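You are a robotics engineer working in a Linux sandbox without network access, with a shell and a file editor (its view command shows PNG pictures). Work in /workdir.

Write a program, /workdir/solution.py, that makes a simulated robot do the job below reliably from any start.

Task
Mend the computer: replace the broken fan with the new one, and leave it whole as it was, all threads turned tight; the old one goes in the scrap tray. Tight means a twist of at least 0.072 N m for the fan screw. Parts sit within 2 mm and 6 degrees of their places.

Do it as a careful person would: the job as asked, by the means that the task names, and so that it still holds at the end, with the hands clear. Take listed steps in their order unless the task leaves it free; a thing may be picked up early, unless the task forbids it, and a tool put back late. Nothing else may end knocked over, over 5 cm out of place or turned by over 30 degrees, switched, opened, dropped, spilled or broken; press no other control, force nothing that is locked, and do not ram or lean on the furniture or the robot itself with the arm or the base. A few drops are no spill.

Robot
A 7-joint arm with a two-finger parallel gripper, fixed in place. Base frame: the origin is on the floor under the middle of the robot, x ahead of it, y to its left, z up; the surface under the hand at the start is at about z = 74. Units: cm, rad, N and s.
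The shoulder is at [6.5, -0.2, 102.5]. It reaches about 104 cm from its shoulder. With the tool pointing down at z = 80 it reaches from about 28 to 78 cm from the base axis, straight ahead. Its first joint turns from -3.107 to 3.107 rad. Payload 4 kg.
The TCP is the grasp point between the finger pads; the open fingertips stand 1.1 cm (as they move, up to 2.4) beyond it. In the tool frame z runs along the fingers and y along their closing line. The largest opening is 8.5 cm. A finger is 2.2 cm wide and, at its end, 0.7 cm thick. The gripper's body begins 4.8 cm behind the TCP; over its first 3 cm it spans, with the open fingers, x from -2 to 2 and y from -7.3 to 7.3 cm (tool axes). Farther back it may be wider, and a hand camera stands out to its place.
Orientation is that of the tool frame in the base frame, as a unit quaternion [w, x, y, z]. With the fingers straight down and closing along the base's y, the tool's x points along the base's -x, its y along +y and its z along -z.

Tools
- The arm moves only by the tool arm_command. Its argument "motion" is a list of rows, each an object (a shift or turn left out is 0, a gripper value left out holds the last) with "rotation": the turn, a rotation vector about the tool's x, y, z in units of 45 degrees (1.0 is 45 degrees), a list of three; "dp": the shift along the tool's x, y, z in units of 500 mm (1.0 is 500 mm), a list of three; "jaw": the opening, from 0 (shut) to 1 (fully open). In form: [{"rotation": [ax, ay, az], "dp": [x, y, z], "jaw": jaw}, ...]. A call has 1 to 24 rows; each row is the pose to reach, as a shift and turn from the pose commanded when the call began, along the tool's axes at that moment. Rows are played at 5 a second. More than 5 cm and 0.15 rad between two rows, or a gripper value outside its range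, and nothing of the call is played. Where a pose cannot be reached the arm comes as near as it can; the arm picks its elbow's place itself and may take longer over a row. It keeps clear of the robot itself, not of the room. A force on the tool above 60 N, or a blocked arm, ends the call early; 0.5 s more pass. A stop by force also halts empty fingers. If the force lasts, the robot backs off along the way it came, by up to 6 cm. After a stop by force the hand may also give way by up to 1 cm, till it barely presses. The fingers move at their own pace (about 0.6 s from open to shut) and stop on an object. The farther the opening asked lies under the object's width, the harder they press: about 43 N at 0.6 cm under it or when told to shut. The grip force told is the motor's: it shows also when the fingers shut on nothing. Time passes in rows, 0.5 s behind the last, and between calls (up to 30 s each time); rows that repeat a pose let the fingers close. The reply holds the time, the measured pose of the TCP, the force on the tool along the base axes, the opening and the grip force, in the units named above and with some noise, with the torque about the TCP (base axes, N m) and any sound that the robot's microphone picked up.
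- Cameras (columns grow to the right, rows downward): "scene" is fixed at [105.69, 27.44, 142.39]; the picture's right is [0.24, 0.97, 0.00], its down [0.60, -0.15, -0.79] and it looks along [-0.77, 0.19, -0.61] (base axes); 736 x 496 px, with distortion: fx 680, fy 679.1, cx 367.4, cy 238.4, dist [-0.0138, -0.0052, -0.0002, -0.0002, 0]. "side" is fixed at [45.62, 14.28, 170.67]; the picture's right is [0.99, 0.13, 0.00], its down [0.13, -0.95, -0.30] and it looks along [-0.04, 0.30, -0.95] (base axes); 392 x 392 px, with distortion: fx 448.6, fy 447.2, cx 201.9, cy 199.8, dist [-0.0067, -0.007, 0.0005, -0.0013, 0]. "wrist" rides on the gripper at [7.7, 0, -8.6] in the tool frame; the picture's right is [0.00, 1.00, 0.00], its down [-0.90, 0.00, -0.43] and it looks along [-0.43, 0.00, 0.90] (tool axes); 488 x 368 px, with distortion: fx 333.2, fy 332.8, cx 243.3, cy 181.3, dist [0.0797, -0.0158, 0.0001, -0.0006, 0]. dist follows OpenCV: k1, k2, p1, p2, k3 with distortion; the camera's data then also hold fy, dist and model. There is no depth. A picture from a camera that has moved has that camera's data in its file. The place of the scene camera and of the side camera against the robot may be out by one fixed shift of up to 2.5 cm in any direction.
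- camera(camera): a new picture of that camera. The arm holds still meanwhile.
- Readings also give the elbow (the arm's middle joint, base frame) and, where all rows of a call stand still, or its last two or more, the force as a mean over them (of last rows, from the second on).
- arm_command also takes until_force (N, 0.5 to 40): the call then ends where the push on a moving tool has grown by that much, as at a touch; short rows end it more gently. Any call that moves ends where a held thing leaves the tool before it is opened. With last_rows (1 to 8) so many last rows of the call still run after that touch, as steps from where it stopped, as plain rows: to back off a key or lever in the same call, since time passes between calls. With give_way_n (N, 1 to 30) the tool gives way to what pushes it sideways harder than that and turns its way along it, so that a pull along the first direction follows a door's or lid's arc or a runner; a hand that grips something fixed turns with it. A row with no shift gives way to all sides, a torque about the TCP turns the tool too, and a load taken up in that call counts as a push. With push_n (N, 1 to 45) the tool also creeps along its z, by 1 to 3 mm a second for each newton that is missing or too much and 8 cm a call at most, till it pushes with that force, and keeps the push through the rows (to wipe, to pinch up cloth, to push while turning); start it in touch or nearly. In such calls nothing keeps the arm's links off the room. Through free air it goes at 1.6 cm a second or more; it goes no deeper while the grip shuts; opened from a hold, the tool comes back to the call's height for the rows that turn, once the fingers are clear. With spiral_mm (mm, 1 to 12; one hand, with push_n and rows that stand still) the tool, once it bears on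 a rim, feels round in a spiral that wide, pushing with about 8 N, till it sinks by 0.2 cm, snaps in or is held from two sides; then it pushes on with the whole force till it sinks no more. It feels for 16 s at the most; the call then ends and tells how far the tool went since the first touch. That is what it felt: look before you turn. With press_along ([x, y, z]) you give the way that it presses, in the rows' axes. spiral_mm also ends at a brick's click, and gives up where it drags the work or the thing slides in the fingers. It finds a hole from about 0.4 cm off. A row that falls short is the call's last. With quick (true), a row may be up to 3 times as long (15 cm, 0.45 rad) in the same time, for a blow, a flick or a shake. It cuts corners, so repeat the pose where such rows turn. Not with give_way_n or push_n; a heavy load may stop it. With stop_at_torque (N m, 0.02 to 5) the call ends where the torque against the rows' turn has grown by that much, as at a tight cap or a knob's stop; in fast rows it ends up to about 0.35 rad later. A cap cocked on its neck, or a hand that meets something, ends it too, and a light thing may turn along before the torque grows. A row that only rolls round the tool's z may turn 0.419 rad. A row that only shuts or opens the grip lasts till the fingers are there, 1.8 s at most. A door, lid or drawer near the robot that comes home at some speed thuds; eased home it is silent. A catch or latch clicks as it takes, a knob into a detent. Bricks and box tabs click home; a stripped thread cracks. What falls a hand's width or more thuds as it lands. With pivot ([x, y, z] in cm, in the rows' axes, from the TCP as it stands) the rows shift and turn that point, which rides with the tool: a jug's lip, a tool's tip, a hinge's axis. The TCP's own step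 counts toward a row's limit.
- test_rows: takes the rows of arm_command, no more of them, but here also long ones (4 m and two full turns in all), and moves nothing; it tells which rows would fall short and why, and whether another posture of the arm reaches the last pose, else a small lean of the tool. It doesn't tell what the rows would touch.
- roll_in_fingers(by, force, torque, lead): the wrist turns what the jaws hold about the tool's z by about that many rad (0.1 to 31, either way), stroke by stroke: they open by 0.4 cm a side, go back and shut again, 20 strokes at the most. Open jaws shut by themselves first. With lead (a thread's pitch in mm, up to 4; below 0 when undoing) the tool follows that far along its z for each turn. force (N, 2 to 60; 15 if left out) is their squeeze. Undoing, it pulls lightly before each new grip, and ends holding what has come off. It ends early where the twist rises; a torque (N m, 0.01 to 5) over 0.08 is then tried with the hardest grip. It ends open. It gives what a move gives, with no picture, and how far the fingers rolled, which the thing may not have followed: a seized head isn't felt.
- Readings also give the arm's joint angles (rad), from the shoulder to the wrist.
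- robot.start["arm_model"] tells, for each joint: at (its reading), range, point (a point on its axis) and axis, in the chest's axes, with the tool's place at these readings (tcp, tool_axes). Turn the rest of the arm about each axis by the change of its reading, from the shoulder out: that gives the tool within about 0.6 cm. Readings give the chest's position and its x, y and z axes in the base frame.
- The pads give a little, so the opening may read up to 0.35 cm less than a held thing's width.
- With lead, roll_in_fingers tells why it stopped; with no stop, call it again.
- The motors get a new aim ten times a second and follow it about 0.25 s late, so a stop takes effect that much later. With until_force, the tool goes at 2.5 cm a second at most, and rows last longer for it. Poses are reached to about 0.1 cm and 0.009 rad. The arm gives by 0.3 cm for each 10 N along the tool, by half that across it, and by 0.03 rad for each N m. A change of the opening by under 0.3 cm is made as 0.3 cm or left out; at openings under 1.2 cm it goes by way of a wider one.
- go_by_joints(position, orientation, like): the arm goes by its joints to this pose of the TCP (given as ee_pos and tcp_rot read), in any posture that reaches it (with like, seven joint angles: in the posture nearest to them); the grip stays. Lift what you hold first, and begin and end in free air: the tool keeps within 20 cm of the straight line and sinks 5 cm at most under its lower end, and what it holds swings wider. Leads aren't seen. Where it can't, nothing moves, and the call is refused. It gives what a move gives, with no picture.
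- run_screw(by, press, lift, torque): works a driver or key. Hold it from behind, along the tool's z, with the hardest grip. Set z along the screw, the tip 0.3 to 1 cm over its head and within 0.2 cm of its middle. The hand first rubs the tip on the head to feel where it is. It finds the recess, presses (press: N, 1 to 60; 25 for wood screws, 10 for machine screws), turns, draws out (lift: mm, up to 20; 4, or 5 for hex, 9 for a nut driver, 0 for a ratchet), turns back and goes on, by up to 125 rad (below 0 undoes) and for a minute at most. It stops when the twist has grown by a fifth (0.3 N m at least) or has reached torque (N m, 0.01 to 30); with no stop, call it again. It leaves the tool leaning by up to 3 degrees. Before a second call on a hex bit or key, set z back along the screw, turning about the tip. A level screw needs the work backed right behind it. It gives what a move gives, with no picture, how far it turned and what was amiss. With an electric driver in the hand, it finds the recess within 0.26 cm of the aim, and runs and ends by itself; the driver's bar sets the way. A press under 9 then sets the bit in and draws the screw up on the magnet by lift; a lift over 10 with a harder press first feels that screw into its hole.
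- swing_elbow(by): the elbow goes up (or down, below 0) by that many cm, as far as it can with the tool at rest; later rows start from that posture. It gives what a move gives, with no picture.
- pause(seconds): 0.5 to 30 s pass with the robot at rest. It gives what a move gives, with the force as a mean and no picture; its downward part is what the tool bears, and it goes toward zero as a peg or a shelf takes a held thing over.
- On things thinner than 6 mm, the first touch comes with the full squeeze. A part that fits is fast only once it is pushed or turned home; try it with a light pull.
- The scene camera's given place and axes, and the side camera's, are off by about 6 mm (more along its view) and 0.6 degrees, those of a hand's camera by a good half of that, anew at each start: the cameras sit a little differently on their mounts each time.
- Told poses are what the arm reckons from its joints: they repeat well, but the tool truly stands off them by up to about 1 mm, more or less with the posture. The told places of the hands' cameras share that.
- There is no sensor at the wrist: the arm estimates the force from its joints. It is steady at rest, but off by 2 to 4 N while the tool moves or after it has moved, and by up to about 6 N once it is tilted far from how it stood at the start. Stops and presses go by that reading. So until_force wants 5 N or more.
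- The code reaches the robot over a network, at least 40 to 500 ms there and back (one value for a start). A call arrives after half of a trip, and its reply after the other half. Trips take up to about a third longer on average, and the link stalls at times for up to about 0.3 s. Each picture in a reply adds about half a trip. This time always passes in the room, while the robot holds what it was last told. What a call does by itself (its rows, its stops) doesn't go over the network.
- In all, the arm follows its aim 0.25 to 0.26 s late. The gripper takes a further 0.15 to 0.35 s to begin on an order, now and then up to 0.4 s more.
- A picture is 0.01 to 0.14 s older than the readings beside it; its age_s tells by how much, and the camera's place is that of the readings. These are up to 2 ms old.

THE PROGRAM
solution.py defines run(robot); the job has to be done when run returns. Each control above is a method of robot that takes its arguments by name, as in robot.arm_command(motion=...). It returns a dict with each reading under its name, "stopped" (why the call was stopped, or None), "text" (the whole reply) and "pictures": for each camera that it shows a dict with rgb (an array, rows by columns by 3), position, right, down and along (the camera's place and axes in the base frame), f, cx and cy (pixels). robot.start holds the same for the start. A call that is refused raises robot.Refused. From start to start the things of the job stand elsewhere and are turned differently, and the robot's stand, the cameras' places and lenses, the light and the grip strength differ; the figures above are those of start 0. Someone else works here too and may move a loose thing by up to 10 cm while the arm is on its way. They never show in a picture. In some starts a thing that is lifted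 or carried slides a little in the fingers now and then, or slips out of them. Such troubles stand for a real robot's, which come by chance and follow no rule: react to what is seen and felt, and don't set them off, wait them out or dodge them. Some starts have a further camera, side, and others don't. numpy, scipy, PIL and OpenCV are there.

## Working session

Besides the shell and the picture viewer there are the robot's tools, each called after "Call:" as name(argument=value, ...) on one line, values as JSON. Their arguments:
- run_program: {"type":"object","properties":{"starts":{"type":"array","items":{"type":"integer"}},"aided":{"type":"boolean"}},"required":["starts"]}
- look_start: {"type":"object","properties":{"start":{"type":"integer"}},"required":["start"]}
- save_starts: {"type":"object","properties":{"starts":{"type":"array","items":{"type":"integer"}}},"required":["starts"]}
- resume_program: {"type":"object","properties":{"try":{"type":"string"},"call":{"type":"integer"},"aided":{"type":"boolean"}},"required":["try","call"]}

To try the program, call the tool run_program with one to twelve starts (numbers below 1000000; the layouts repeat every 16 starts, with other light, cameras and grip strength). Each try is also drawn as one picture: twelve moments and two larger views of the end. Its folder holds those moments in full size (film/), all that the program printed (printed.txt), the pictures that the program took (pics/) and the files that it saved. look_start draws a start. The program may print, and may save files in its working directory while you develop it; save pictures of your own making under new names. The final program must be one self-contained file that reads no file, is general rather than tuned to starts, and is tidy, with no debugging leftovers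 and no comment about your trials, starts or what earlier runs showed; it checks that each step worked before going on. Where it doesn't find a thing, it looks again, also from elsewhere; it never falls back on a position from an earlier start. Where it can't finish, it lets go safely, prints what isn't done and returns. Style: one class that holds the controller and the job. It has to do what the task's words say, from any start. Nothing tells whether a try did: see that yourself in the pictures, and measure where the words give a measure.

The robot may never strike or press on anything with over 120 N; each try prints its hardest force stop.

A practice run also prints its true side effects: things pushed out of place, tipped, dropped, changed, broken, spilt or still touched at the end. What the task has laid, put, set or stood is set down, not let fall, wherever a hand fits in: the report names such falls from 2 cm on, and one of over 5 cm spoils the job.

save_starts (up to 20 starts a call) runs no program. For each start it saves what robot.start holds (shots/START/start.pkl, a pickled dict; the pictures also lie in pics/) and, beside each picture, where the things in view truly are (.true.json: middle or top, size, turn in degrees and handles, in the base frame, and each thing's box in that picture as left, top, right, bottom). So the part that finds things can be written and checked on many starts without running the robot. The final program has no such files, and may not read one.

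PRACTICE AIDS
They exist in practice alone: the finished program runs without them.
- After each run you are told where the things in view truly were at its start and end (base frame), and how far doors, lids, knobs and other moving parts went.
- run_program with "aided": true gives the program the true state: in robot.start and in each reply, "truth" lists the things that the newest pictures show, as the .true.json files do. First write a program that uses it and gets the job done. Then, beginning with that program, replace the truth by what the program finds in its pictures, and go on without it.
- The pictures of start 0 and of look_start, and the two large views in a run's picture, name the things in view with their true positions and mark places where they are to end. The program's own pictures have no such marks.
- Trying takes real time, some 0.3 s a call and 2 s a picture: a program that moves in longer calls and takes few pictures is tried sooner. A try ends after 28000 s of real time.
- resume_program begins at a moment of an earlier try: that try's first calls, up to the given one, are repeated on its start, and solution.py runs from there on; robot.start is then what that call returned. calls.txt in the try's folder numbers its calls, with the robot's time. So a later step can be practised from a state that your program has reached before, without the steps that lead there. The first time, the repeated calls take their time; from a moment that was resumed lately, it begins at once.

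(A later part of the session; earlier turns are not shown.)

```bash
cd /workdir && cat src/vision.py
```

```text
"""Replace the computer's broken fan with the new one.

The fingers undo both screws. The old fan goes into the scrap tray with the guard and the loose
screws still on it, the new fan goes onto the pins, and the guard brings the screws back to be
turned tight. Things are found by laying their known edges over the pictures. Units: cm, rad, N.
"""
import cv2
import numpy as np
from scipy.optimize import least_squares
from scipy.spatial.transform import Rotation

QUARTER = np.pi / 2
inverse = np.linalg.inv
length = np.linalg.norm


# ---------------------------------------------------------------- poses

def frame(place=(0, 0, 0), turn=(0, 0, 0)):
    """A 4 x 4 pose from a place and a rotation vector."""
    pose = np.eye(4)
    pose[:3, :3] = Rotation.from_rotvec(turn).as_matrix()
    pose[:3, 3] = place
    return pose


def level(x=0.0, y=0.0, z=0.0, yaw=0.0):
    return frame((x, y, z), (0, 0, yaw))


def raised(pose, by):
    return level(z=by) @ pose


def at_height(pose, z):
    return raised(pose, z - pose[2, 3])


def apply(pose, points):
    return points @ pose[:3, :3].T + pose[:3, 3]


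def turn_of(pose):
    return Rotation.from_matrix(pose[:3, :3]).as_rotvec()


def yaw_of(pose):
    return float(np.arctan2(-pose[0, 1], pose[1, 1]))


def tilt_of(pose):
    return float(np.arccos(min(1.0, abs(pose[2, 2]))))


def apart(first, second):
    return float(length(first[:2, 3] - second[:2, 3]))


def wrapped(angle, period=2 * np.pi):
    return (angle + period / 2) % period - period / 2


def facing_like(pose, other, period=QUARTER):
    """The pose of a symmetric thing, turned by whole periods to lie nearest to another pose."""
    return pose @ level(yaw=period * round(yaw_of(inverse(pose) @ other) / period))


# ---------------------------------------------------------------- shapes
# A shape is a table of edge samples round the middle of a thing's top: x, y, z, the edge's
# normal nx, ny, whether the picture darkens along that normal (-1), brightens (1) or may do
# either (0), and whether the edge is a foot, which shows only from the side that it faces.

def circle(radius, z=0.0, at=(0, 0), brighter=0, count=None):
    angle = np.linspace(0, 2 * np.pi, count or int(12 + 18 * radius), endpoint=False) + 0.1
    normal = np.c_[np.cos(angle), np.sin(angle)]
    return np.c_[at + radius * normal, np.full(len(angle), z), normal, np.tile([brighter, 0], (len(angle), 1))]


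def fourfold(side):
    turns = [level(yaw=k * QUARTER)[:2, :2].T for k in range(4)]
    return np.vstack([np.c_[side[:, :2] @ turn, side[:, 2], side[:, 3:5] @ turn, side[:, 5:]] for turn in turns])


def square(half, z=0.0, foot=False, corner=0.2, count=22):
    return fourfold(np.array([[half, y, z, 1, 0, 0, foot] for y in np.linspace(corner - half, half - corner, count)]))


def lifted(shape, by):
    return shape + [0, 0, by, 0, 0, 0, 0]


def block(x, y, z):
    """All points of a grid."""
    return np.array(np.meshgrid(x, y, z), float).reshape(3, -1).T


WIDTH, HOLE = 6.0, 2.45
FAN_HEIGHT, GUARD_HEIGHT, CASE_HEIGHT, PIN_HEIGHT = 1.5, 0.8, 4.4, 2.1
STACK_HEIGHT = FAN_HEIGHT + GUARD_HEIGHT
TRAY_HEIGHT, TRAY_FLOOR, TRAY_INSIDE = 2.2, 0.4, 5.3
SHANK, HEAD_WIDTH, HEAD_HEIGHT, PITCH, THREAD_DEPTH = 2.7, 0.9, 0.4, 0.08, 0.35

HOLES = fourfold(circle(0.285, at=(HOLE, HOLE), count=10))
RINGS = [circle(radius + 0.077 * side, -0.04, brighter=-side) for radius in (0.6, 1.1, 1.6, 2.1) for side in (-1, 1)]
CROSS = fourfold(np.array([[x, 0.077 * side, -0.12, 0, side, -1, 0]
                           for x in (0.35, 0.85, 1.35, 1.85, 2.3, 2.45, 2.6) for side in (-1, 1)]))
GUARD = np.vstack([square(3.0), square(3.0, -GUARD_HEIGHT, foot=True), circle(2.7), HOLES, CROSS] + RINGS)
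FAN = np.vstack([square(3.0), square(3.0, -FAN_HEIGHT, foot=True), circle(2.76), circle(1.21, -0.03), HOLES])
STACK_FOOT = square(3.0, -STACK_HEIGHT, foot=True)
LID = square(6.5, count=50)
VENT = np.vstack([circle(2.7, count=80), circle(0.27, at=(HOLE, HOLE)), circle(0.27, at=(-HOLE, -HOLE))])
TRAY = np.vstack([square(5.77, -0.22, corner=1.2, count=30), square(5.28, -0.22, corner=1.2)])
FLAT, UPRIGHT, FREE = (0, 1, 5), (0, 1, 2, 5), (0, 1, 2, 3, 4, 5)


# ---------------------------------------------------------------- pictures

def make_view(picture, mount=np.eye(4)):
    """A picture with compressed tones, its camera's corrected pose and a mask of what is in plain sight."""
    pose = frame(picture['position'])
    pose[:3, :3] = np.c_[picture['right'], picture['down'], picture['along']]
    tone = np.sqrt(picture['rgb'].astype(np.float32) / 255 + 0.01)
    plain = np.zeros(tone.shape[:2], np.uint8)
    plain[3:-3, 3:-3] = 1
    return dict(picture, tone=cv2.GaussianBlur(tone, (0, 0), 0.6), pose=pose @ mount, plain=plain)


def without(view, bodies):
    """The view less what these convex bodies hide."""
    plain = view['plain'].copy()
    for corners in bodies:
        outline = cv2.convexHull(np.rint(np.clip(project(view, corners), -2000, 2000)).astype(np.int32))
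        cv2.fillConvexPoly(plain, outline, 0)
        cv2.polylines(plain, [outline], True, 0, 7)
    return dict(view, plain=plain)


def project(view, points):
    local = apply(inverse(view['pose']), points)
    x, y = np.moveaxis(local[..., :2] / np.maximum(local[..., 2:], 1e-3), -1, 0)
    k1, k2, p1, p2, k3 = view.get('dist', np.zeros(5))
    r2 = np.minimum(x * x + y * y, 2.0)
    radial = 1 + r2 * (k1 + r2 * (k2 + r2 * k3))
    u = x * radial + 2 * p1 * x * y + p2 * (r2 + 2 * x * x)
    v = y * radial + 2 * p2 * x * y + p1 * (r2 + 2 * y * y)
    return np.stack([view['f'] * u + view['cx'], view.get('fy', view['f']) * v + view['cy']], -1)


def sample(image, pixels):
    pixels = np.clip(pixels, -10, 5000).astype(np.float32)
    return cv2.remap(image, pixels[..., 0], pixels[..., 1], cv2.INTER_LINEAR, borderMode=cv2.BORDER_REPLICATE)


def facing(view, shape, pose):
    """The samples of a shape that face the camera."""
    sight = apply(inverse(pose), view['pose'][:3, 3]) - shape[:, :3]
    return shape[(shape[:, 6] == 0) | (np.sum(sight[:, :2] * shape[:, 3:5], 1) > 0.1 * length(sight, axis=1))]


def find_edges(view, shape, pose, window):
    """For each sample in sight the nearest clear edge: its point, pixel, normal in the picture and weight."""
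    shape = facing(view, shape, pose)
    flat = np.zeros(len(shape))
    at = project(view, apply(pose, shape[:, :3]))
    out = project(view, apply(pose, shape[:, :3] + 0.02 * np.c_[shape[:, 3:5], flat])) - at
    along = project(view, apply(pose, shape[:, :3] + 0.02 * np.c_[-shape[:, 4], shape[:, 3], flat])) - at
    along /= length(along, axis=1, keepdims=True) + 1e-9
    normal = along[:, ::-1] * [1, -1]
    normal *= np.sign(np.sum(normal * out, 1))[:, None]
    steps = np.arange(-window - 1, window + 1.01, 0.5)
    line = at[:, None] + steps[:, None] * normal[:, None]
    profile = sum(sample(view['tone'], line + k * along[:, None]) for k in (-1, 0, 1)) / 3
    slope = profile[:, 2:] - profile[:, :-2]
    strength = np.where(shape[:, 5:6] == 0, np.sqrt(np.mean(slope ** 2, 2)), shape[:, 5:6] * slope.mean(2))
    before, middle, after, steps = strength[:, :-2], strength[:, 1:-1], strength[:, 2:], steps[2:-2]
    clear = ((middle > before) & (middle >= after) & (middle > 0)) * middle / (np.abs(middle) + 0.02)
    best = np.arange(len(shape)), np.argmax(clear * np.exp(-0.5 * (steps / window) ** 2), 1)
    bend = np.minimum(before[best] - 2 * middle[best] + after[best], -1e-6)
    offset = steps[best[1]] + 0.25 * np.clip((before[best] - after[best]) / bend, -1, 1)
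    seen = sample(view['plain'], at[None])[0] > 0
    return shape[seen, :3], (at + offset[:, None] * normal)[seen], normal[seen], clear[best][seen]


def misses(view, pose, edges):
    points, pixels, normal, weight = edges
    return weight * np.sum((project(view, apply(pose, points)) - pixels) * normal, 1)


def nudged(pose, free, values):
    """The pose changed in some of x, y, z and the turns about them."""
    change = np.zeros(6)
    change[list(free)] = values
    moved = frame(change[:3] + pose[:3, 3], change[3:])
    moved[:3, :3] = moved[:3, :3] @ pose[:3, :3]
    return moved


def fit(view, shape, pose, free=FLAT, windows=(5, 3, 2, 1.5)):
    """The pose, near the given one, at which the shape lies on the picture's edges."""
    for window in windows:
        edges = find_edges(view, shape, pose, window)
        if np.sum(edges[3] > 0) < 20:
            break
        found = least_squares(lambda values: misses(view, nudged(pose, free, values), edges), np.zeros(len(free)),
                              loss='cauchy', f_scale=window / 6, x_scale='jac', max_nfev=12)
        pose = nudged(pose, free, found.x)
    return pose


def support(view, shape, pose):
    """The share of the shape's samples in sight that lie on a clear edge."""
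    if not len(facing(view, shape, pose)):
        return 0.0
    points, pixels, _, weight = find_edges(view, shape, pose, 2)
    near = length(project(view, apply(pose, points)) - pixels, axis=1) < 0.8
    return float(np.sum(near & (weight > 0.3)) / max(len(points), 0.4 * len(facing(view, shape, pose))))


def edge_field(view, plane, reach, grain):
    """Edge directions on a plane, as doubled angles whose length saturates with contrast."""
    steps = np.arange(-2 * reach, 2 * reach + 1) * grain / 2
    x, y = np.meshgrid(steps, steps)
    pixels = project(view, apply(plane, np.stack([x, y, 0 * x], -1)))
    top = cv2.GaussianBlur(sample(view['tone'], pixels), (0, 0), 1.0)
    slope = cv2.Sobel(top, -1, 1, 0) / 8 + 1j * cv2.Sobel(top, -1, 0, 1) / 8
    field = sample(view['plain'], pixels) * np.sum(slope ** 2, 2) / (np.sum(np.abs(slope) ** 2, 2) + 3e-4)
    return [cv2.GaussianBlur(part.astype(np.float32), (0, 0), 1.0)[::2, ::2] for part in (field.real, field.imag)]


def sweep(view, shape, plane, reach, grain, count=3, period=QUARTER):
    """The likeliest poses of a shape on a plane, within reach of the plane's origin, as (score, pose)."""
    shape = shape[shape[:, 6] == 0]
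    half = int(length(shape[:, :2], axis=1).max() / grain) + 2
    heights = np.round(shape[:, 2] * 2)
    layers = [shape[heights == height] for height in np.unique(heights)]
    fields = [edge_field(view, plane @ level(z=layer[:, 2].mean()), int(reach / grain) + half, grain)
              for layer in layers]
    yaws = np.linspace(0, period, int(period * half / 1.6) + 1, endpoint=False)
    scores = np.zeros((len(yaws),) + (2 * int(reach / grain) + 1,) * 2, np.float32)
    for score, yaw in zip(scores, yaws):
        for layer, field in zip(layers, fields):
            spot = (layer[:, 0] + 1j * layer[:, 1]) * np.exp(1j * yaw) / grain
            kernel = np.zeros((2 * half + 1,) * 2, np.complex64)
            np.add.at(kernel, (np.rint(spot.imag).astype(int) + half, np.rint(spot.real).astype(int) + half),
                      ((layer[:, 3] + 1j * layer[:, 4]) * np.exp(1j * yaw)) ** 2 / len(shape))
            for image, part in zip(field, (kernel.real, kernel.imag)):
                score += cv2.matchTemplate(image, np.ascontiguousarray(part), cv2.TM_CCORR)
    best, which = scores.max(0), scores.argmax(0)
    found = []
    for _ in range(count):
        row, column = np.unravel_index(np.argmax(best), best.shape)
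        x, y = (np.array([column, row]) - len(best) // 2) * grain
        found.append((float(best[row, column]), plane @ level(x, y, 0, yaws[which[row, column]])))
        cv2.circle(best, (int(column), int(row)), int(1.5 / grain), -1.0, -1)
    return found


def colour(view, pose, points):
    """The median red, green and blue at those of these points that are in sight."""
    pixels = project(view, apply(pose, points[:, :3]))[None]
    seen = sample(view['plain'], pixels)[0] > 0
    return np.median(sample(view['rgb'], pixels)[0][seen], 0) + 1.0 if seen.any() else np.ones(3)


def calibrate(pictures, shape, poses, height):
    """The correction of the wrist camera's mount that makes pictures of one level shape agree."""
    views = [make_view(picture) for picture in pictures]
    edges = [find_edges(view, shape, pose, 1.5) for view, pose in zip(views, poses)]

    def errors(values):
        mount, pose = frame(values[:3], values[3:6]), level(values[6], values[7], height, values[8])
        found = [misses(dict(view, pose=view['pose'] @ mount), pose, seen) for view, seen in zip(views, edges)]
        return np.concatenate(found + [[1e4 * values[3:6] @ views[0]['pose'][2, :3]]])

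    values = np.r_[np.zeros(6), np.mean([pose[:2, 3] for pose in poses], 0), yaw_of(poses[0])]
    values = least_squares(errors, values, x_scale='jac').x
    values = least_squares(errors, values, x_scale='jac', loss='cauchy', f_scale=0.3).x
    return frame(values[:3], values[3:6]), level(values[6], values[7], height, values[8])
```

```bash
cd /workdir && cat src/job.py && cat dev/harness.py dev/build.sh
```

```text
# ---------------------------------------------------------------- the hand

DOWN = frame(turn=(0, np.pi, 0))
FIRST_JOINT = np.array([6.0, 0.0])
FULL_GAP, PART_GAP, SCREW_GAP = 8.5, 7.4, 1.7
HOVER, OVERLOOK = 13.0, 30.0
SCREW_REACH = 70.8


def tips(gap):
    """How far the fingertips stand beyond the TCP at this opening."""
    return np.sqrt(5.715 ** 2 - (gap / 2 - 0.55) ** 2) - 3.28


def hand_bodies(gap):
    """Points on the fingers and their links, in the tool frame."""
    bodies = []
    for side in (-1, 1):
        bodies.append(block([-1.1, 0, 1.1], side * (gap / 2 + np.array([0, 0.35, 0.7])), [tips(gap), 0, -2]))
        bodies.append(np.vstack([block([-1.3, 1.3], side * (gap / 2 + np.array([0, 1.4])), [-1.5]),
                                 block([-2, 2], [side * gap / 2, side * 7.3], [-4.8])]))
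    return bodies


def bearing(pose):
    return float(np.arctan2(*(pose[:2, 3] - FIRST_JOINT)[::-1]))


def stretch(pose):
    return float(length(pose[:2, 3] - FIRST_JOINT))


def twist_of(tool):
    """The last joint's angle at this pose of the tool, with the elbow up."""
    return wrapped(np.pi + yaw_of(tool) - bearing(tool))


def upright(pose, z, twist):
    """The tool pointing down over a pose, with its last joint at this angle."""
    return level(*pose[:2, 3], z, twist + bearing(pose) - np.pi) @ DOWN


def path(start, goal, step):
    """Poses along a straight line, turning the way that the last joint allows."""
    spin = twist_of(goal) + bearing(goal) - twist_of(start) - bearing(start)
    lean = turn_of(level(yaw=-spin) @ goal @ inverse(start))
    shift = goal[:3, 3] - start[:3, 3]
    count = int(max(length(shift) / step, (abs(spin) + length(lean)) / 0.12)) + 1
    poses = []
    for share in np.arange(1, count + 1) / count:
        poses.append(level(yaw=spin * share) @ frame(turn=lean * share) @ start)
        poses[-1][:3, 3] = start[:3, 3] + shift * share
    return poses


class FanSwap:
    """Drives the robot through the job. A step that cannot be done raises RuntimeError."""

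    def __init__(self, robot):
        self.robot = robot
        self.reading = robot.start
        self.aim = self.tool()
        self.mount = np.eye(4)
        self.table = 74.0
        self.camera_shifts = {}
        self.places = {}
        self.on_lid = 'stack'
        self.home = None
        self.seated_heads = {}
        self.held = None
        self.in_hand = None

    # ------------------------------------------------------------ moving

    def tool(self):
        w, x, y, z = self.reading['tcp_rot']
        return frame(self.reading['ee_pos'], Rotation.from_quat([x, y, z, w]).as_rotvec())

    def gap(self):
        return self.reading['finger_gap']

    def note(self, reply, aim):
        """Takes in a reply. True if the call ran to its end."""
        self.reading = reply
        whole = not reply['stopped'] and 'out of reach' not in reply['text']
        self.aim = aim if whole else self.tool()
        if self.held and abs(self.gap() - WIDTH) > 0.4:
            print(f'The {self.held} slipped out of the fingers.')
            self.drop_at(self.tool() @ self.in_hand)
            return False
        return whole

    def play(self, poses, gap=None, **options):
        rows = []
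        for pose in poses:
            step = inverse(self.aim) @ pose
            rows.append({'dp': (step[:3, 3] / 50).tolist(), 'rotation': (turn_of(step) / (np.pi / 4)).tolist()})
        if gap is not None:
            rows[0]['jaw'] = gap / FULL_GAP
        return self.note(self.robot.arm_command(motion=rows, **options), poses[-1])

    def move(self, *goals, step=2.0, gap=None, **options):
        """Straight lines through the goals. True if the last one was reached."""
        poses = [pose for start, goal in zip((self.aim,) + goals, goals) for pose in path(start, goal, step)]
        return all(self.play(poses[first:first + 24], gap, **options) for first in range(0, len(poses), 24))

    def grip(self, gap):
        self.play([self.aim] * 2, gap)

    def roll(self, angle, gap):
        """Sets the opening, then turns the tool about its own axis."""
        rows = [{'rotation': [0, 0, angle * share / (np.pi / 4)], 'jaw': gap / FULL_GAP}
                for share in np.r_[0, np.linspace(0, 1, 9)]]
        return self.note(self.robot.arm_command(motion=rows), self.aim @ level(yaw=angle))

    def touch(self, depth, force=6.0, step=0.1):
        """Goes down slowly by that much at most. True if it met something."""
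        return not self.move(raised(self.aim, -depth), step=step, until_force=force)

    def travel(self, goal):
        """Goes to a pose in free air by the joints, which also puts the elbow back up."""
        floor = min(goal[2, 3], self.table + HOVER)
        if self.aim[2, 3] < floor - 0.5:
            self.move(at_height(self.aim, floor))
        x, y, z, w = Rotation.from_matrix(goal[:3, :3]).as_quat().tolist()
        like = [bearing(goal), 0.8, 0.0, 1.3, 0.0, 1.1, twist_of(goal)]
        reply = self.robot.go_by_joints(position=goal[:3, 3].tolist(), orientation=[w, x, y, z], like=like)
        if not self.note(reply, goal):
            raise RuntimeError('the arm was stopped on its way')

    def hover(self, pose, twist=-0.8):
        """Takes the empty hand over a thing, square to it."""
        flat = level(*pose[:2, 3], self.table + HOVER, yaw_of(pose))
        goal = facing_like(flat, upright(pose, 0, twist) @ DOWN) @ DOWN
        goal[:2, 3] -= (goal[:2, 3] - FIRST_JOINT) * max(0.0, 1 - SCREW_REACH / stretch(goal))
        if np.abs(goal - self.aim).max() > 0.05:
            self.travel(goal)
        if self.gap() < PART_GAP - 0.4:
            self.grip(PART_GAP)

    # ------------------------------------------------------------ seeing

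    def picture(self, camera='wrist'):
        return self.robot.camera(camera=camera)['pictures'][camera]

    def look(self):
        return make_view(self.picture(), self.mount)

    def past_hand(self, view):
        """The view less what the fingers and the thing in them hide."""
        bodies = hand_bodies(self.gap())
        if self.held:
            bodies.append(apply(self.in_hand, block([-3, 3], [-3, 3], [0, -self.height_of(self.held)])))
        return without(view, [apply(self.tool(), body) for body in bodies])

    @staticmethod
    def height_of(name):
        return {'computer': CASE_HEIGHT, 'tray': TRAY_HEIGHT, 'stack': STACK_HEIGHT,
                'guard': GUARD_HEIGHT}.get(name, FAN_HEIGHT)

    def shape_of(self, name):
        if name == 'computer':
            top = lifted(self.shape_of(self.on_lid), self.height_of(self.on_lid)) if self.on_lid else VENT
            return np.vstack([LID, top])
        return {'tray': TRAY, 'guard': GUARD, 'stack': np.vstack([GUARD, STACK_FOOT])}.get(name, FAN)

    def rests_of(self, name):
        """The heights at which the top of a thing lies when it stands level."""
        grounds = [0.0] if name in ('computer', 'tray') else [0.0, TRAY_FLOOR, CASE_HEIGHT]
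        if name == 'guard':
            grounds += [ground + FAN_HEIGHT for ground in grounds]
        return self.table + self.height_of(name) + np.array(grounds)

    @staticmethod
    def coloured_like(name, view, pose):
        if name == 'tray':
            red, green, blue = colour(view, pose, square(5.6, corner=1.2))
            return red > 1.35 * max(green, blue)
        if name.endswith('fan'):
            red, _, blue = colour(view, pose, circle(0.7))
            return (blue > 1.3 * red) == (name == 'new fan')
        return True

    def spot(self, name, view, near, reach, free=FLAT):
        """The pose of a thing that lies about in the plane of near, or None."""
        shape = self.shape_of(name)
        grain = length(near[:3, 3] - view['pose'][:3, 3]) / view['f'] * 1.8
        for _, pose in sweep(view, shape, near, reach, grain):
            pose = fit(view, shape, pose, free)
            if support(view, shape, pose) > 0.5 and self.coloured_like(name, view, pose):
                return facing_like(pose, near)
        return None

    def spot_loose(self, name, view, near, reach):
        """The pose of a thing that may lie at any height, level or not, or None."""
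        rests = self.rests_of(name)
        pose = self.spot(name, view, near, reach, FREE)
        for z in np.arange(rests.min(), rests.max() + 1, 1.0):
            if pose is None:
                pose = self.spot(name, view, level(*near[:2, 3], z, yaw_of(near)), reach, FREE)
        if pose is None:
            return None
        rest = rests[np.argmin(np.abs(rests - pose[2, 3]))]
        if self.home is not None and (len(rests) == 1 or tilt_of(pose) < 0.05 and abs(pose[2, 3] - rest) < 0.2):
            pose = fit(view, self.shape_of(name), level(*pose[:2, 3], rest, yaw_of(pose)), FLAT, (2, 1.5))
        return pose

    def guesses(self, name, camera, picture):
        """Where a fixed camera's picture suggests that a thing is, the likeliest place first."""
        view = make_view(picture)
        view['pose'][:2, 3] += self.camera_shifts.get(camera, 0)
        shape = self.shape_of(name)
        if name == 'computer' and self.on_lid == 'stack':
            shape = np.vstack([LID, shape[len(LID)::2]])
        middle = view['pose'][:3, 3] + view['pose'][:3, 2] * (self.table - view['pose'][2, 3]) / view['pose'][2, 2]
        found = sweep(view, shape, level(*middle[:2], self.rests_of(name)[0]), 50, 0.2, count=6)
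        return [pose for _, pose in found if self.coloured_like(name, view, pose) and 20 < stretch(pose) < 85]

    def overlook(self, name, place, twist):
        """Looks for a thing round a place from high above."""
        goal = upright(place, self.table + OVERLOOK, twist)
        goal[:2, 3] += 8 * goal[:2, 0]
        goal[:2, 3] -= (goal[:2, 3] - FIRST_JOINT) * (1 - np.clip(stretch(goal), 30, 58) / stretch(goal))
        if self.aim[2, 3] < goal[2, 3] - 5:
            self.move(at_height(self.aim, self.table + HOVER), step=3)
        self.travel(upright(goal, goal[2, 3], twist))
        return self.spot_loose(name, self.past_hand(self.look()), place, 18)

    def search(self, name):
        """Finds a thing that is not where it was thought to be."""
        known = [self.places[name]] if name in self.places else []
        for twist in (-2.2, 2.2, 0.0):
            for place in known:
                pose = self.overlook(name, place, twist)
                if pose is not None:
                    return pose
            for camera in self.camera_shifts:
                for place in self.guesses(name, camera, self.picture(camera))[:2]:
                    pose = self.overlook(name, place, twist)
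                    if pose is not None:
                        return pose
            known = known or [self.places.get('computer', self.aim)]
        raise RuntimeError(f'the {name} was not found')

    def find(self, name):
        """Hovers over a thing and measures its pose."""
        for attempt in range(6):
            pose = None
            if name in self.places:
                guess = self.places[name]
                self.hover(guess)
                self.view = self.past_hand(self.look())
                pose = self.spot_loose(name, self.view, guess, 4)
                if pose is None:
                    pose = self.spot_loose(name, self.view, guess, 12)
            if pose is None:
                self.places[name] = self.search(name)
                continue
            self.places[name] = pose
            if apart(pose, guess) < 2.0:
                return pose
        raise RuntimeError(f'the {name} does not stay in one place')

    def survey(self):
        """Finds the computer and its screws, and trues the cameras on it."""
        pictures = {camera: picture for camera, picture in self.robot.start['pictures'].items() if camera != 'wrist'}
        self.camera_shifts = {camera: np.zeros(2) for camera in sorted(pictures)}
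        first = self.guesses('computer', 'scene', pictures['scene'])[:1]
        seen = self.overlook('computer', first[0], -2.2) if first else None
        self.places['computer'] = self.search('computer') if seen is None else seen
        computer, shape = self.find('computer'), self.shape_of('computer')
        shots, poses = [], []
        for twist in (-2.3, -0.8, 0.8, 2.3):
            self.travel(upright(self.aim, self.aim[2, 3], twist))
            shots.append(self.picture())
            poses.append(self.spot('computer', make_view(shots[-1]), computer, 3, FREE))
        kept = [k for k, pose in enumerate(poses) if pose is not None]
        shots, poses = [shots[k] for k in kept], [poses[k] for k in kept]
        if len(kept) < 3:
            raise RuntimeError('the computer was not seen clearly')
        lid = np.mean([pose[2, 3] for pose in poses])
        self.table = lid - CASE_HEIGHT
        self.mount, computer = calibrate(shots, shape, poses, lid)
        views = [make_view(shot, self.mount) for shot in shots]

        def shine(pose):
            return sum(colour(view, pose, circle(0.38, STACK_HEIGHT + HEAD_HEIGHT, (side * HOLE, side * HOLE))).sum()
                       for view in views for side in (-1, 1))

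        self.places['computer'] = max(computer, computer @ level(yaw=QUARTER), key=shine)
        self.move(upright(computer, lid + STACK_HEIGHT + tips(SCREW_GAP) + 1.2, twist_of(self.aim)), gap=SCREW_GAP)
        if not self.touch(2.4):
            raise RuntimeError('the guard was not felt')
        lid = self.tool()[2, 3] - tips(SCREW_GAP) - STACK_HEIGHT
        self.table = lid - CASE_HEIGHT
        self.mount, _ = calibrate(shots, shape, poses, lid)
        self.home = self.places['computer'] = level(*computer[:2, 3], lid, yaw_of(self.places['computer']))
        if first and apart(first[0], self.home) < 6:
            self.camera_shifts['scene'] = self.home[:2, 3] - first[0][:2, 3]
        for name in ('tray', 'new fan'):
            for guess in self.guesses(name, 'scene', pictures['scene'])[:1]:
                self.places[name] = guess

    # ------------------------------------------------------------ screws

    def screw_place(self, side):
        return self.places['computer'] @ level(side * HOLE, side * HOLE, STACK_HEIGHT)

    def feel_head(self, side, way):
        """Feels how high a screw's head stands, and leaves the open fingers round it."""
        self.find('computer')
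        screw = self.screw_place(side)
        top = screw[2, 3] + tips(0)
        self.travel(upright(screw, top + 2.9, way * QUARTER))
        self.grip(0)
        if not self.touch(3.2):
            raise RuntimeError('the guard was not felt')
        head = self.tool()[2, 3] - tips(0)
        self.move(upright(screw, self.tool()[2, 3] + 0.4, way * QUARTER), step=0.3)
        self.grip(SCREW_GAP)
        if not self.touch(self.aim[2, 3] - top + 0.4):
            raise RuntimeError('the guard was not felt')
        guard = self.tool()[2, 3] - tips(SCREW_GAP)
        self.move(upright(screw, self.tool()[2, 3] - 0.02, way * QUARTER))
        return head - guard

    def strokes(self, count, way):
        """Gives a screw half turns, clockwise for way 1. True if the head stayed in the grip."""
        for _ in range(count):
            held = self.roll(way * np.pi, 0) and abs(self.gap() - HEAD_WIDTH) < 0.15
            if not held:
                self.grip(SCREW_GAP)
                return False
            if not self.roll(-way * np.pi, SCREW_GAP):
                return False
        return True

    def turn_screw(self, side, way):
        """Turns a screw until its head stands free (way -1) or is down (way 1), then some more."""
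        for _ in range(8):
            height = self.feel_head(side, way)
            rise = height - self.seated_heads.setdefault(side, height)
            left = rise if way > 0 else THREAD_DEPTH - rise
            there = left < 0.07
            count = (6 if way > 0 else 4) if there else int(min(left, THREAD_DEPTH) / (PITCH / 2)) + 1
            if self.strokes(count, way) and there:
                return
        raise RuntimeError('a screw does not ' + ('go home' if way > 0 else 'come free'))

    # ------------------------------------------------------------ carrying

    def drop_at(self, pose):
        self.places[self.held] = pose
        self.held = None

    def let_go(self):
        self.drop_at(self.tool() @ self.in_hand)
        self.grip(PART_GAP)
        self.move(self.aim @ level(z=-3), step=1)

    def clearance(self, tool, name):
        """How far the open hand at this pose stays from the other things."""
        points = apply(tool, np.vstack(hand_bodies(PART_GAP) + [block([5, 10.5], [-2.5, 2.5], [-6])]))
        boxes = [(self.places['computer'], (6.5, 6.5))]
        if 'tray' in self.places:
            boxes += [(self.places['tray'] @ level(yaw=k * QUARTER) @ level(x=5.6), (0.3, 5.9)) for k in range(4)]
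        gaps = [points[:, 2].min() - self.table + 1.0]
        for pose, half in boxes:
            local = apply(inverse(pose), points)
            gaps.append(np.c_[np.abs(local[:, :2]) - half, local[:, 2]].max(1).min())
        return min(gaps)

    def grasp_of(self, name, pose):
        rise = tips(WIDTH) - self.height_of(name) + (0.05 if name == 'guard' else 0.2)
        options = [pose @ level(0, 0, rise, k * QUARTER) @ DOWN for k in range(4)]
        return max((tool for tool in options if abs(twist_of(tool)) < 2.7),
                   key=lambda tool: 10 * min(self.clearance(tool, name), 0.6) - abs(twist_of(tool) + 1.2))

    def take(self, name):
        """Grips a thing where it was last seen. True if it is in the fingers."""
        pose = self.places[name]
        grasp = self.grasp_of(name, pose)
        if abs(twist_of(grasp) - twist_of(self.aim)) > 0.3:
            self.travel(level(*grasp[:2, 3], self.table + HOVER, yaw_of(grasp)) @ DOWN)
        self.move(grasp @ level(z=-3.5), gap=PART_GAP)
        if self.spot(name, self.look(), pose, 0.3, FREE) is None:
            return False
        if not self.move(grasp, step=0.4, until_force=8):
            return False
        self.grip(0)
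        if abs(self.gap() - WIDTH) > 0.4:
            self.grip(PART_GAP)
            return False
        self.held, self.in_hand = name, inverse(self.aim) @ pose
        return True

    def hang(self):
        """How far the thing in the hand reaches below its own top, screws included."""
        return SHANK if self.held in ('stack', 'guard') else FAN_HEIGHT

    def see_held(self, view):
        pose = self.spot(self.held, view, self.tool() @ self.in_hand, 1.5, FREE)
        if pose is None:
            raise RuntimeError(f'the {self.held} is not seen in the hand')
        self.in_hand = inverse(self.tool()) @ pose
        return pose

    def put(self, base, above, period):
        """Sets the thing in the hand down with its top that far above a base's. True if it came to rest there."""
        top = self.table + CASE_HEIGHT + PIN_HEIGHT + 0.9 + self.hang()
        part = self.aim @ self.in_hand
        goal = facing_like(self.places[base], part, period)
        if base == 'tray' or self.held == 'new fan':
            goal = facing_like(goal, upright(goal, 0, np.clip(twist_of(self.aim), -1.8, 1.8)) @ self.in_hand)
        if not self.move(at_height(part, top) @ inverse(self.in_hand), step=0.8):
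            return False
        if not self.move(at_height(goal, top) @ inverse(self.in_hand)):
            return False
        entry = self.table + (TRAY_HEIGHT if base == 'tray' else CASE_HEIGHT + PIN_HEIGHT) + self.hang()
        if self.held == 'guard':
            entry -= PIN_HEIGHT - FAN_HEIGHT
        for attempt in range(8):
            view = self.look()
            part = self.see_held(view)
            seen = self.spot(base, self.past_hand(view), self.places[base], 3 if attempt else 12)
            if seen is None:
                raise RuntimeError(f'the {base} is not seen')
            self.places[base] = seen
            goal = facing_like(seen, goal) @ level(z=above)
            fix = at_height(goal, part[2, 3]) @ inverse(part)
            error = length(apply(fix, apply(part, block([-3, 3], [-3, 3], [0]))) - apply(part, block([-3, 3], [-3, 3], [0])), axis=1).max()
            if error > (0.5 if base == 'tray' else 0.12) or (base != 'tray' and part[2, 3] > entry + 0.6):
                if not self.move(at_height(goal, entry + 0.35 if error < 1 else top) @ inverse(part) @ self.aim, step=0.8):
                    return False
                continue
            end = goal @ inverse(part) @ self.aim
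            self.move(raised(end, min(entry + 0.15, part[2, 3]) - goal[2, 3]), step=0.8)
            if self.held:
                self.touch(self.aim[2, 3] - end[2, 3] + 0.4, 7, 0.15)
            if not self.held:
                return False
            if self.see_held(self.look())[2, 3] < goal[2, 3] + 0.15:
                self.let_go()
                return True
            if not self.move(at_height(self.aim, entry + 0.9 - (self.aim @ self.in_hand)[2, 3] + self.aim[2, 3]), step=0.5):
                return False
        raise RuntimeError(f'the {self.held} does not go into place')

    def slide_computer(self, goal):
        """Slides the computer over the table by its fan."""
        for _ in range(3):
            computer = self.find('computer')
            if apart(computer, goal) < 0.12 and abs(wrapped(yaw_of(computer) - yaw_of(goal))) < 0.03:
                return
            self.places['stack'] = computer @ level(z=STACK_HEIGHT)
            if self.take('stack'):
                self.move(goal @ inverse(computer) @ self.aim, step=0.2)
                self.places['computer'] = goal
                if self.held:
                    self.let_go()

    # ------------------------------------------------------------ the job

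    def in_tray(self, pose):
        tray = self.spot('tray', self.view, self.places['tray'], 4)
        if tray is None:
            return False
        corners = apply(inverse(tray) @ pose, block([-3, 3], [-3, 3], [0]))
        return np.abs(corners[:, :2]).max() < TRAY_INSIDE + 0.1 and tilt_of(pose) < 0.05

    def on_computer(self, pose, above):
        computer = self.spot('computer', self.view, self.places['computer'], 2)
        if computer is None:
            return False
        lid = fit(self.view, LID, computer, FLAT, (2, 1.5))
        off = inverse(lid @ level(z=above)) @ pose
        return length(off[:3, 3]) < 0.15 and tilt_of(off) < 0.04 and abs(wrapped(yaw_of(off), QUARTER)) < 0.05

    def scrap(self, name):
        for _ in range(6):
            if self.in_tray(self.find(name)):
                return
            if self.take(name):
                self.on_lid = None if name == 'stack' else self.on_lid
                self.put('tray', TRAY_FLOOR - TRAY_HEIGHT + self.height_of(name), QUARTER)
        raise RuntimeError('the old fan is not in the tray')

    def mount_part(self, name, above, period, then):
        before = self.on_lid
        for _ in range(6):
            pose = self.find(name)
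            self.on_lid = then
            if self.on_computer(pose, above):
                return
            self.on_lid = before
            if self.take(name):
                self.put('computer', above, period)
        raise RuntimeError(f'the {name} is not in its place')

    def mend(self):
        self.survey()
        far = max(stretch(self.screw_place(side)) for side in (-1, 1))
        if far > SCREW_REACH:
            back = (FIRST_JOINT - self.home[:2, 3]) / stretch(self.home) * (far - SCREW_REACH + 0.2)
            self.slide_computer(level(*back) @ self.home)
        for side in (-1, 1):
            self.turn_screw(side, -1)
        self.find('tray')
        self.places['stack'] = self.places['computer'] @ level(z=STACK_HEIGHT)
        self.scrap('stack')
        self.places['guard'] = self.places['stack']
        self.places['old fan'] = self.places['stack'] @ level(z=-GUARD_HEIGHT)
        self.mount_part('new fan', FAN_HEIGHT, QUARTER, 'new fan')
        self.mount_part('guard', STACK_HEIGHT, 2 * np.pi, 'stack')
        for side in (-1, 1):
            self.turn_screw(side, 1)
        self.slide_computer(self.home)
        self.scrap('old fan')
        self.move(raised(self.aim, 8))


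def run(robot):
    FanSwap(robot).mend()


# ======== development harness ========
import time as _time, traceback as _tb
def _ps(p): return None if p is None else '(%.2f %.2f %.2f y%.1f t%.1f)' % (*p[:3, 3], np.degrees(yaw_of(p)), np.degrees(tilt_of(p)))
def _fmt(v):
    if isinstance(v, np.ndarray) and v.shape == (4, 4): return _ps(v)
    if isinstance(v, dict): return 'view'
    if isinstance(v, (float, np.floating)): return '%.3f' % v
    return str(v)
_log = open('log.txt', 'w')
def _say(*a): print(*a, file=_log, flush=True)
_depth = [0]
def _wrap(name):
    f = getattr(FanSwap, name, None)
    if f is None: return
    def g(self, *a, **k):
        head = '%s(%s)' % (name, ', '.join([_fmt(x) for x in a] + ['%s=%s' % (n, _fmt(x)) for n, x in k.items()]))
        if name in _OPEN: _say('%6.1f ' % self.reading['time'] + '  ' * _depth[0] + head + ' {')
        _depth[0] += 1
        try: r = f(self, *a, **k)
        finally: _depth[0] -= 1
        rd = self.reading
        extra = ''
        if name in ('move', 'touch', 'travel', 'roll', 'grip'):
            e = self.tool()[:3, 3] - self.aim[:3, 3]
            extra = ' p%s e%s F%s gap%.2f/%.0f %s %s' % (rd['ee_pos'], np.round(e, 2), rd['contact_force'], rd['finger_gap'], rd['finger_force'], (rd['stopped'] or '')[:50], [l for l in rd['text'].split('\n') if 'heard' in l or 'out of reach' in l] or '')
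        if name == 'spot' and r is not None: extra = ' sup %.2f' % support(a[1], self.shape_of(a[0]), r)
        _say('%6.1f ' % rd['time'] + '  ' * _depth[0] + ('} ' + name if name in _OPEN else head) + ' -> ' + _fmt(r) + extra)
        return r
    setattr(FanSwap, name, g)
_OPEN = 'survey find search overlook turn_screw feel_head strokes take put scrap mount_part slide_computer let_go pull_free fetch_screw find_screw line_up'.split()
for _n in _OPEN + 'move travel roll grip spot in_tray on_computer grasp_of'.split(): _wrap(_n)
_pic = FanSwap.picture
def _picture(self, camera='wrist'):
    rep = self.robot.camera(camera=camera)
    _say('       ' + '  ' * _depth[0] + 'PIC', camera, ' '.join('%s%s y%s t%s;' % (t['name'].split()[-1][:5] if 'fan' != t['name'].split()[-1] else t['name'][:3], t['centre'], t['yaw'], t['tilt']) for t in rep.get('truth', []) if 'centre' in t and t['name'] in ('fan screw', 'finger guard', 'new fan', 'broken fan', 'mini computer')))
    return rep['pictures'][camera]
FanSwap.picture = _picture
_run = run
#!/bin/bash
# build.sh [extra files...] ; 'final' builds without the harness
cd /workdir
if [ "$1" = final ]; then cat src/vision.py src/job.py > solution.py; else cat src/vision.py src/job.py dev/harness.py "$@" > solution.py; fi
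python -m py_compile solution.py && wc -l solution.py
```

```bash
cd /workdir && grep -v -E 'PIC|roll' runs/019_start2/log.txt | cut -c1-220 | tail -40; echo; grep -v -E 'PIC|roll' runs/019_start0/log.txt | cut -c1-220 | tail -20
```

```text
  96.7     move((37.67 35.45 82.82 y138.2 t0.0), step=0.100, until_force=6.000) -> False p[37.68, 35.46, 83.48] e[0. 0. 0.] F[-0.4, -1.3, 2.0] gap0.00/15 stopped in row 7: the force on the tool changed by 
  97.8     move((37.67 35.45 83.88 y138.2 t0.0), step=0.300) -> True p[37.64, 35.49, 83.88] e[-0.03  0.04 -0.  ] F[-0.3, -1.3, 0.3] gap0.00/19  
  99.5     grip(1.700) -> None p[37.64, 35.5, 83.88] e[-0.03  0.05 -0.  ] F[-0.3, -1.2, 0.2] gap1.68/0  
 102.4     move((37.67 35.45 82.72 y138.2 t0.0), step=0.100, until_force=6.000) -> False p[37.65, 35.45, 83.12] e[0. 0. 0.] F[-0.2, -0.9, 3.2] gap1.68/0 stopped in row 11: the force on the tool changed b 
 103.4     move((37.67 35.45 83.10 y138.2 t0.0)) -> True p[37.67, 35.46, 83.13] e[0.   0.01 0.03] F[0.0, -0.7, 1.4] gap1.68/0  
 103.4   } feel_head -> 0.379
 103.4   strokes(9, -1) {
 176.1   } strokes -> True
 176.1   feel_head(-1, -1) {
 176.1     find(computer) {
 177.3         move((37.67 35.45 87.01 y138.2 t0.0)) -> True p[37.71, 35.44, 87.02] e[ 0.04 -0.01  0.01] F[-0.9, -1.5, 1.0] gap1.68/0  
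 182.2       travel((40.12 37.90 87.01 y180.0 t0.0)) -> None p[40.16, 37.86, 86.98] e[ 0.04 -0.04 -0.03] F[0.8, -1.2, -0.6] gap1.68/0  
 184.1       grip(7.400) -> None p[40.08, 37.91, 86.98] e[-0.04  0.01 -0.03] F[0.0, -1.0, 0.2] gap7.44/0  
 184.1       spot(computer, view, (40.12 37.90 78.41 y-0.0 t0.0), 4, (0, 1, 2, 3, 4, 5)) -> (40.14 37.95 78.42 y-0.1 t0.0) sup 0.91
 184.1     } find -> (40.14 37.95 78.41 y-0.1 t0.0)
 190.0     travel((37.69 35.50 86.02 y138.2 t0.0)) -> None p[37.64, 35.51, 86.06] e[-0.05  0.01  0.04] F[0.0, -1.0, 1.2] gap7.44/0  
 192.1     grip(0) -> None p[37.66, 35.53, 86.01] e[-0.03  0.03 -0.01] F[-0.5, -1.8, 0.6] gap0.00/17  
 199.6     move((37.69 35.50 82.82 y138.2 t0.0), step=0.100, until_force=6.000) -> False p[37.69, 35.52, 83.81] e[0. 0. 0.] F[-1.6, -2.2, 2.8] gap0.00/17 stopped in row 5: the force on the tool changed by 
 200.7     move((37.69 35.50 84.21 y138.2 t0.0), step=0.300) -> True p[37.72, 35.49, 84.19] e[ 0.03 -0.01 -0.02] F[0.3, -1.0, 1.3] gap0.00/17  
 202.3     grip(1.700) -> None p[37.7, 35.48, 84.18] e[ 0.01 -0.02 -0.03] F[0.5, -1.1, 1.8] gap1.68/0  
 206.1     move((37.69 35.50 82.72 y138.2 t0.0), step=0.100, until_force=6.000) -> False p[37.73, 35.52, 83.15] e[0. 0. 0.] F[-1.4, -2.1, 2.4] gap1.68/0 stopped in row 15: the force on the tool changed b 
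 207.0     move((37.69 35.50 83.13 y138.2 t0.0)) -> True p[37.67, 35.45, 83.16] e[-0.02 -0.05  0.03] F[-1.8, -2.0, 2.1] gap1.68/0  
 207.0   } feel_head -> 0.679
 207.0   strokes(4, -1) {
 237.7   } strokes -> True
 237.7 } turn_screw -> None
 237.7 turn_screw(1, -1) {
 237.7   feel_head(1, -1) {
 237.7     find(computer) {
 238.8         move((37.69 35.50 87.01 y138.2 t0.0)) -> True p[37.6, 35.42, 86.99] e[-0.09 -0.08 -0.02] F[-0.6, -1.3, 2.6] gap1.68/0  
 242.8       travel((40.14 37.95 87.01 y179.9 t0.0)) -> None p[40.15, 37.97, 87.01] e[ 0.01  0.02 -0.  ] F[-0.8, -1.5, 1.4] gap1.68/0  
 244.7       grip(7.400) -> None p[40.13, 37.96, 86.99] e[-0.01  0.01 -0.02] F[-0.6, -1.1, 1.0] gap7.41/0  
 244.7       spot(computer, view, (40.14 37.95 78.41 y-0.1 t0.0), 4, (0, 1, 2, 3, 4, 5)) -> (40.15 37.99 78.43 y-0.2 t0.0) sup 0.91
 244.7     } find -> (40.14 37.99 78.41 y-0.2 t0.0)
 249.6     travel((42.60 40.43 86.02 y137.8 t0.0)) -> None p[42.63, 40.42, 86.04] e[ 0.03 -0.01  0.02] F[-1.6, 0.1, 1.0] gap7.41/0  
 251.5     grip(0) -> None p[42.63, 40.41, 86.04] e[ 0.03 -0.02  0.02] F[-1.5, 0.2, 0.9] gap0.00/20  
 259.1     move((42.60 40.43 82.82 y137.8 t0.0), step=0.100, until_force=6.000) -> False p[42.64, 40.42, 83.5] e[0. 0. 0.] F[-0.2, -1.1, 2.9] gap0.00/15 stopped in row 6: the force on the tool changed by 
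 260.2     move((42.60 40.43 83.90 y137.8 t0.0), step=0.300) -> True p[42.56, 40.46, 83.85] e[-0.04  0.03 -0.05] F[-0.5, -0.9, 1.7] gap0.00/20  
 261.7     grip(1.700) -> None p[42.57, 40.46, 83.85] e[-0.03  0.03 -0.05] F[-0.5, -1.0, 1.7] gap1.68/0  
 264.9     move((42.60 40.43 82.72 y137.8 t0.0), step=0.100, until_force=6.000) -> True p[42.59, 40.49, 83.15] e[-0.01  0.06  0.43] F[-0.3, -2.1, 6.9] gap1.71/0  

  90.7     move((52.56 40.36 83.89 y130.9 t0.0), step=0.300) -> True p[52.57, 40.36, 83.93] e[ 0.01 -0.    0.04] F[0.2, -0.3, 0.0] gap0.00/35  
  92.0     grip(1.700) -> None p[52.57, 40.37, 83.82] e[ 0.01  0.01 -0.07] F[0.9, 0.3, 0.7] gap1.67/0  
  95.0     move((52.56 40.36 82.70 y130.9 t0.0), step=0.100, until_force=6.000) -> False p[52.59, 40.37, 83.13] e[0. 0. 0.] F[0.6, 0.7, 2.1] gap1.67/0 stopped in row 12: the force on the tool changed b 
  95.8     move((52.56 40.36 83.11 y130.9 t0.0)) -> True p[52.48, 40.37, 83.12] e[-0.08  0.01  0.01] F[2.1, 1.2, 1.2] gap1.67/0  
  95.8   } feel_head -> 0.379
  95.8   strokes(9, -1) {
 164.8   } strokes -> True
 164.8   feel_head(-1, -1) {
 164.8     find(computer) {
 166.6         move((52.56 40.36 86.99 y130.9 t0.0)) -> True p[52.53, 40.33, 87.01] e[-0.03 -0.03  0.02] F[1.8, -0.6, 0.5] gap1.76/0  
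 169.6       travel((55.02 42.81 86.99 y179.8 t0.0)) -> None p[55.12, 42.79, 86.95] e[ 0.1  -0.02 -0.04] F[1.3, -0.3, -0.1] gap1.76/0  
 171.3       grip(7.400) -> None p[55.05, 42.79, 87.02] e[ 0.03 -0.02  0.03] F[2.3, 0.4, 0.9] gap7.40/0  
 171.3       spot(computer, view, (55.02 42.81 78.39 y-0.2 t0.0), 4, (0, 1, 2, 3, 4, 5)) -> (55.00 42.66 78.40 y0.2 t0.0) sup 0.93
 171.3     } find -> (55.00 42.66 78.39 y0.2 t0.0)
 176.8     travel((52.56 40.20 86.00 y130.8 t0.0)) -> None p[52.56, 40.24, 86.05] e[0.   0.04 0.05] F[0.9, -0.9, 2.5] gap7.40/0  
 178.6     grip(0) -> None p[52.55, 40.24, 86.02] e[-0.01  0.04  0.02] F[0.9, -1.0, 2.4] gap0.00/34  
 185.6     move((52.56 40.20 82.80 y130.8 t0.0), step=0.100, until_force=6.000) -> False p[52.56, 40.2, 83.8] e[0. 0. 0.] F[-1.2, -0.5, 0.9] gap0.00/33 stopped in row 5: the force on the tool changed by 
 186.6     move((52.56 40.20 84.20 y130.8 t0.0), step=0.300) -> True p[52.5, 40.18, 84.24] e[-0.06 -0.02  0.04] F[-0.1, 0.5, 0.7] gap0.00/34  
 187.9     grip(1.700) -> None p[52.53, 40.2, 84.23] e[-0.03  0.    0.03] F[1.0, 0.8, 0.7] gap1.67/0  
 191.5     move((52.56 40.20 82.70 y130.8 t0.0), step=0.100, until_force=6.000) -> True p[52.63, 40.27, 83.11] e[0.07 0.07 0.41] F[0.2, -0.5, 6.2] gap1.67/0  
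```

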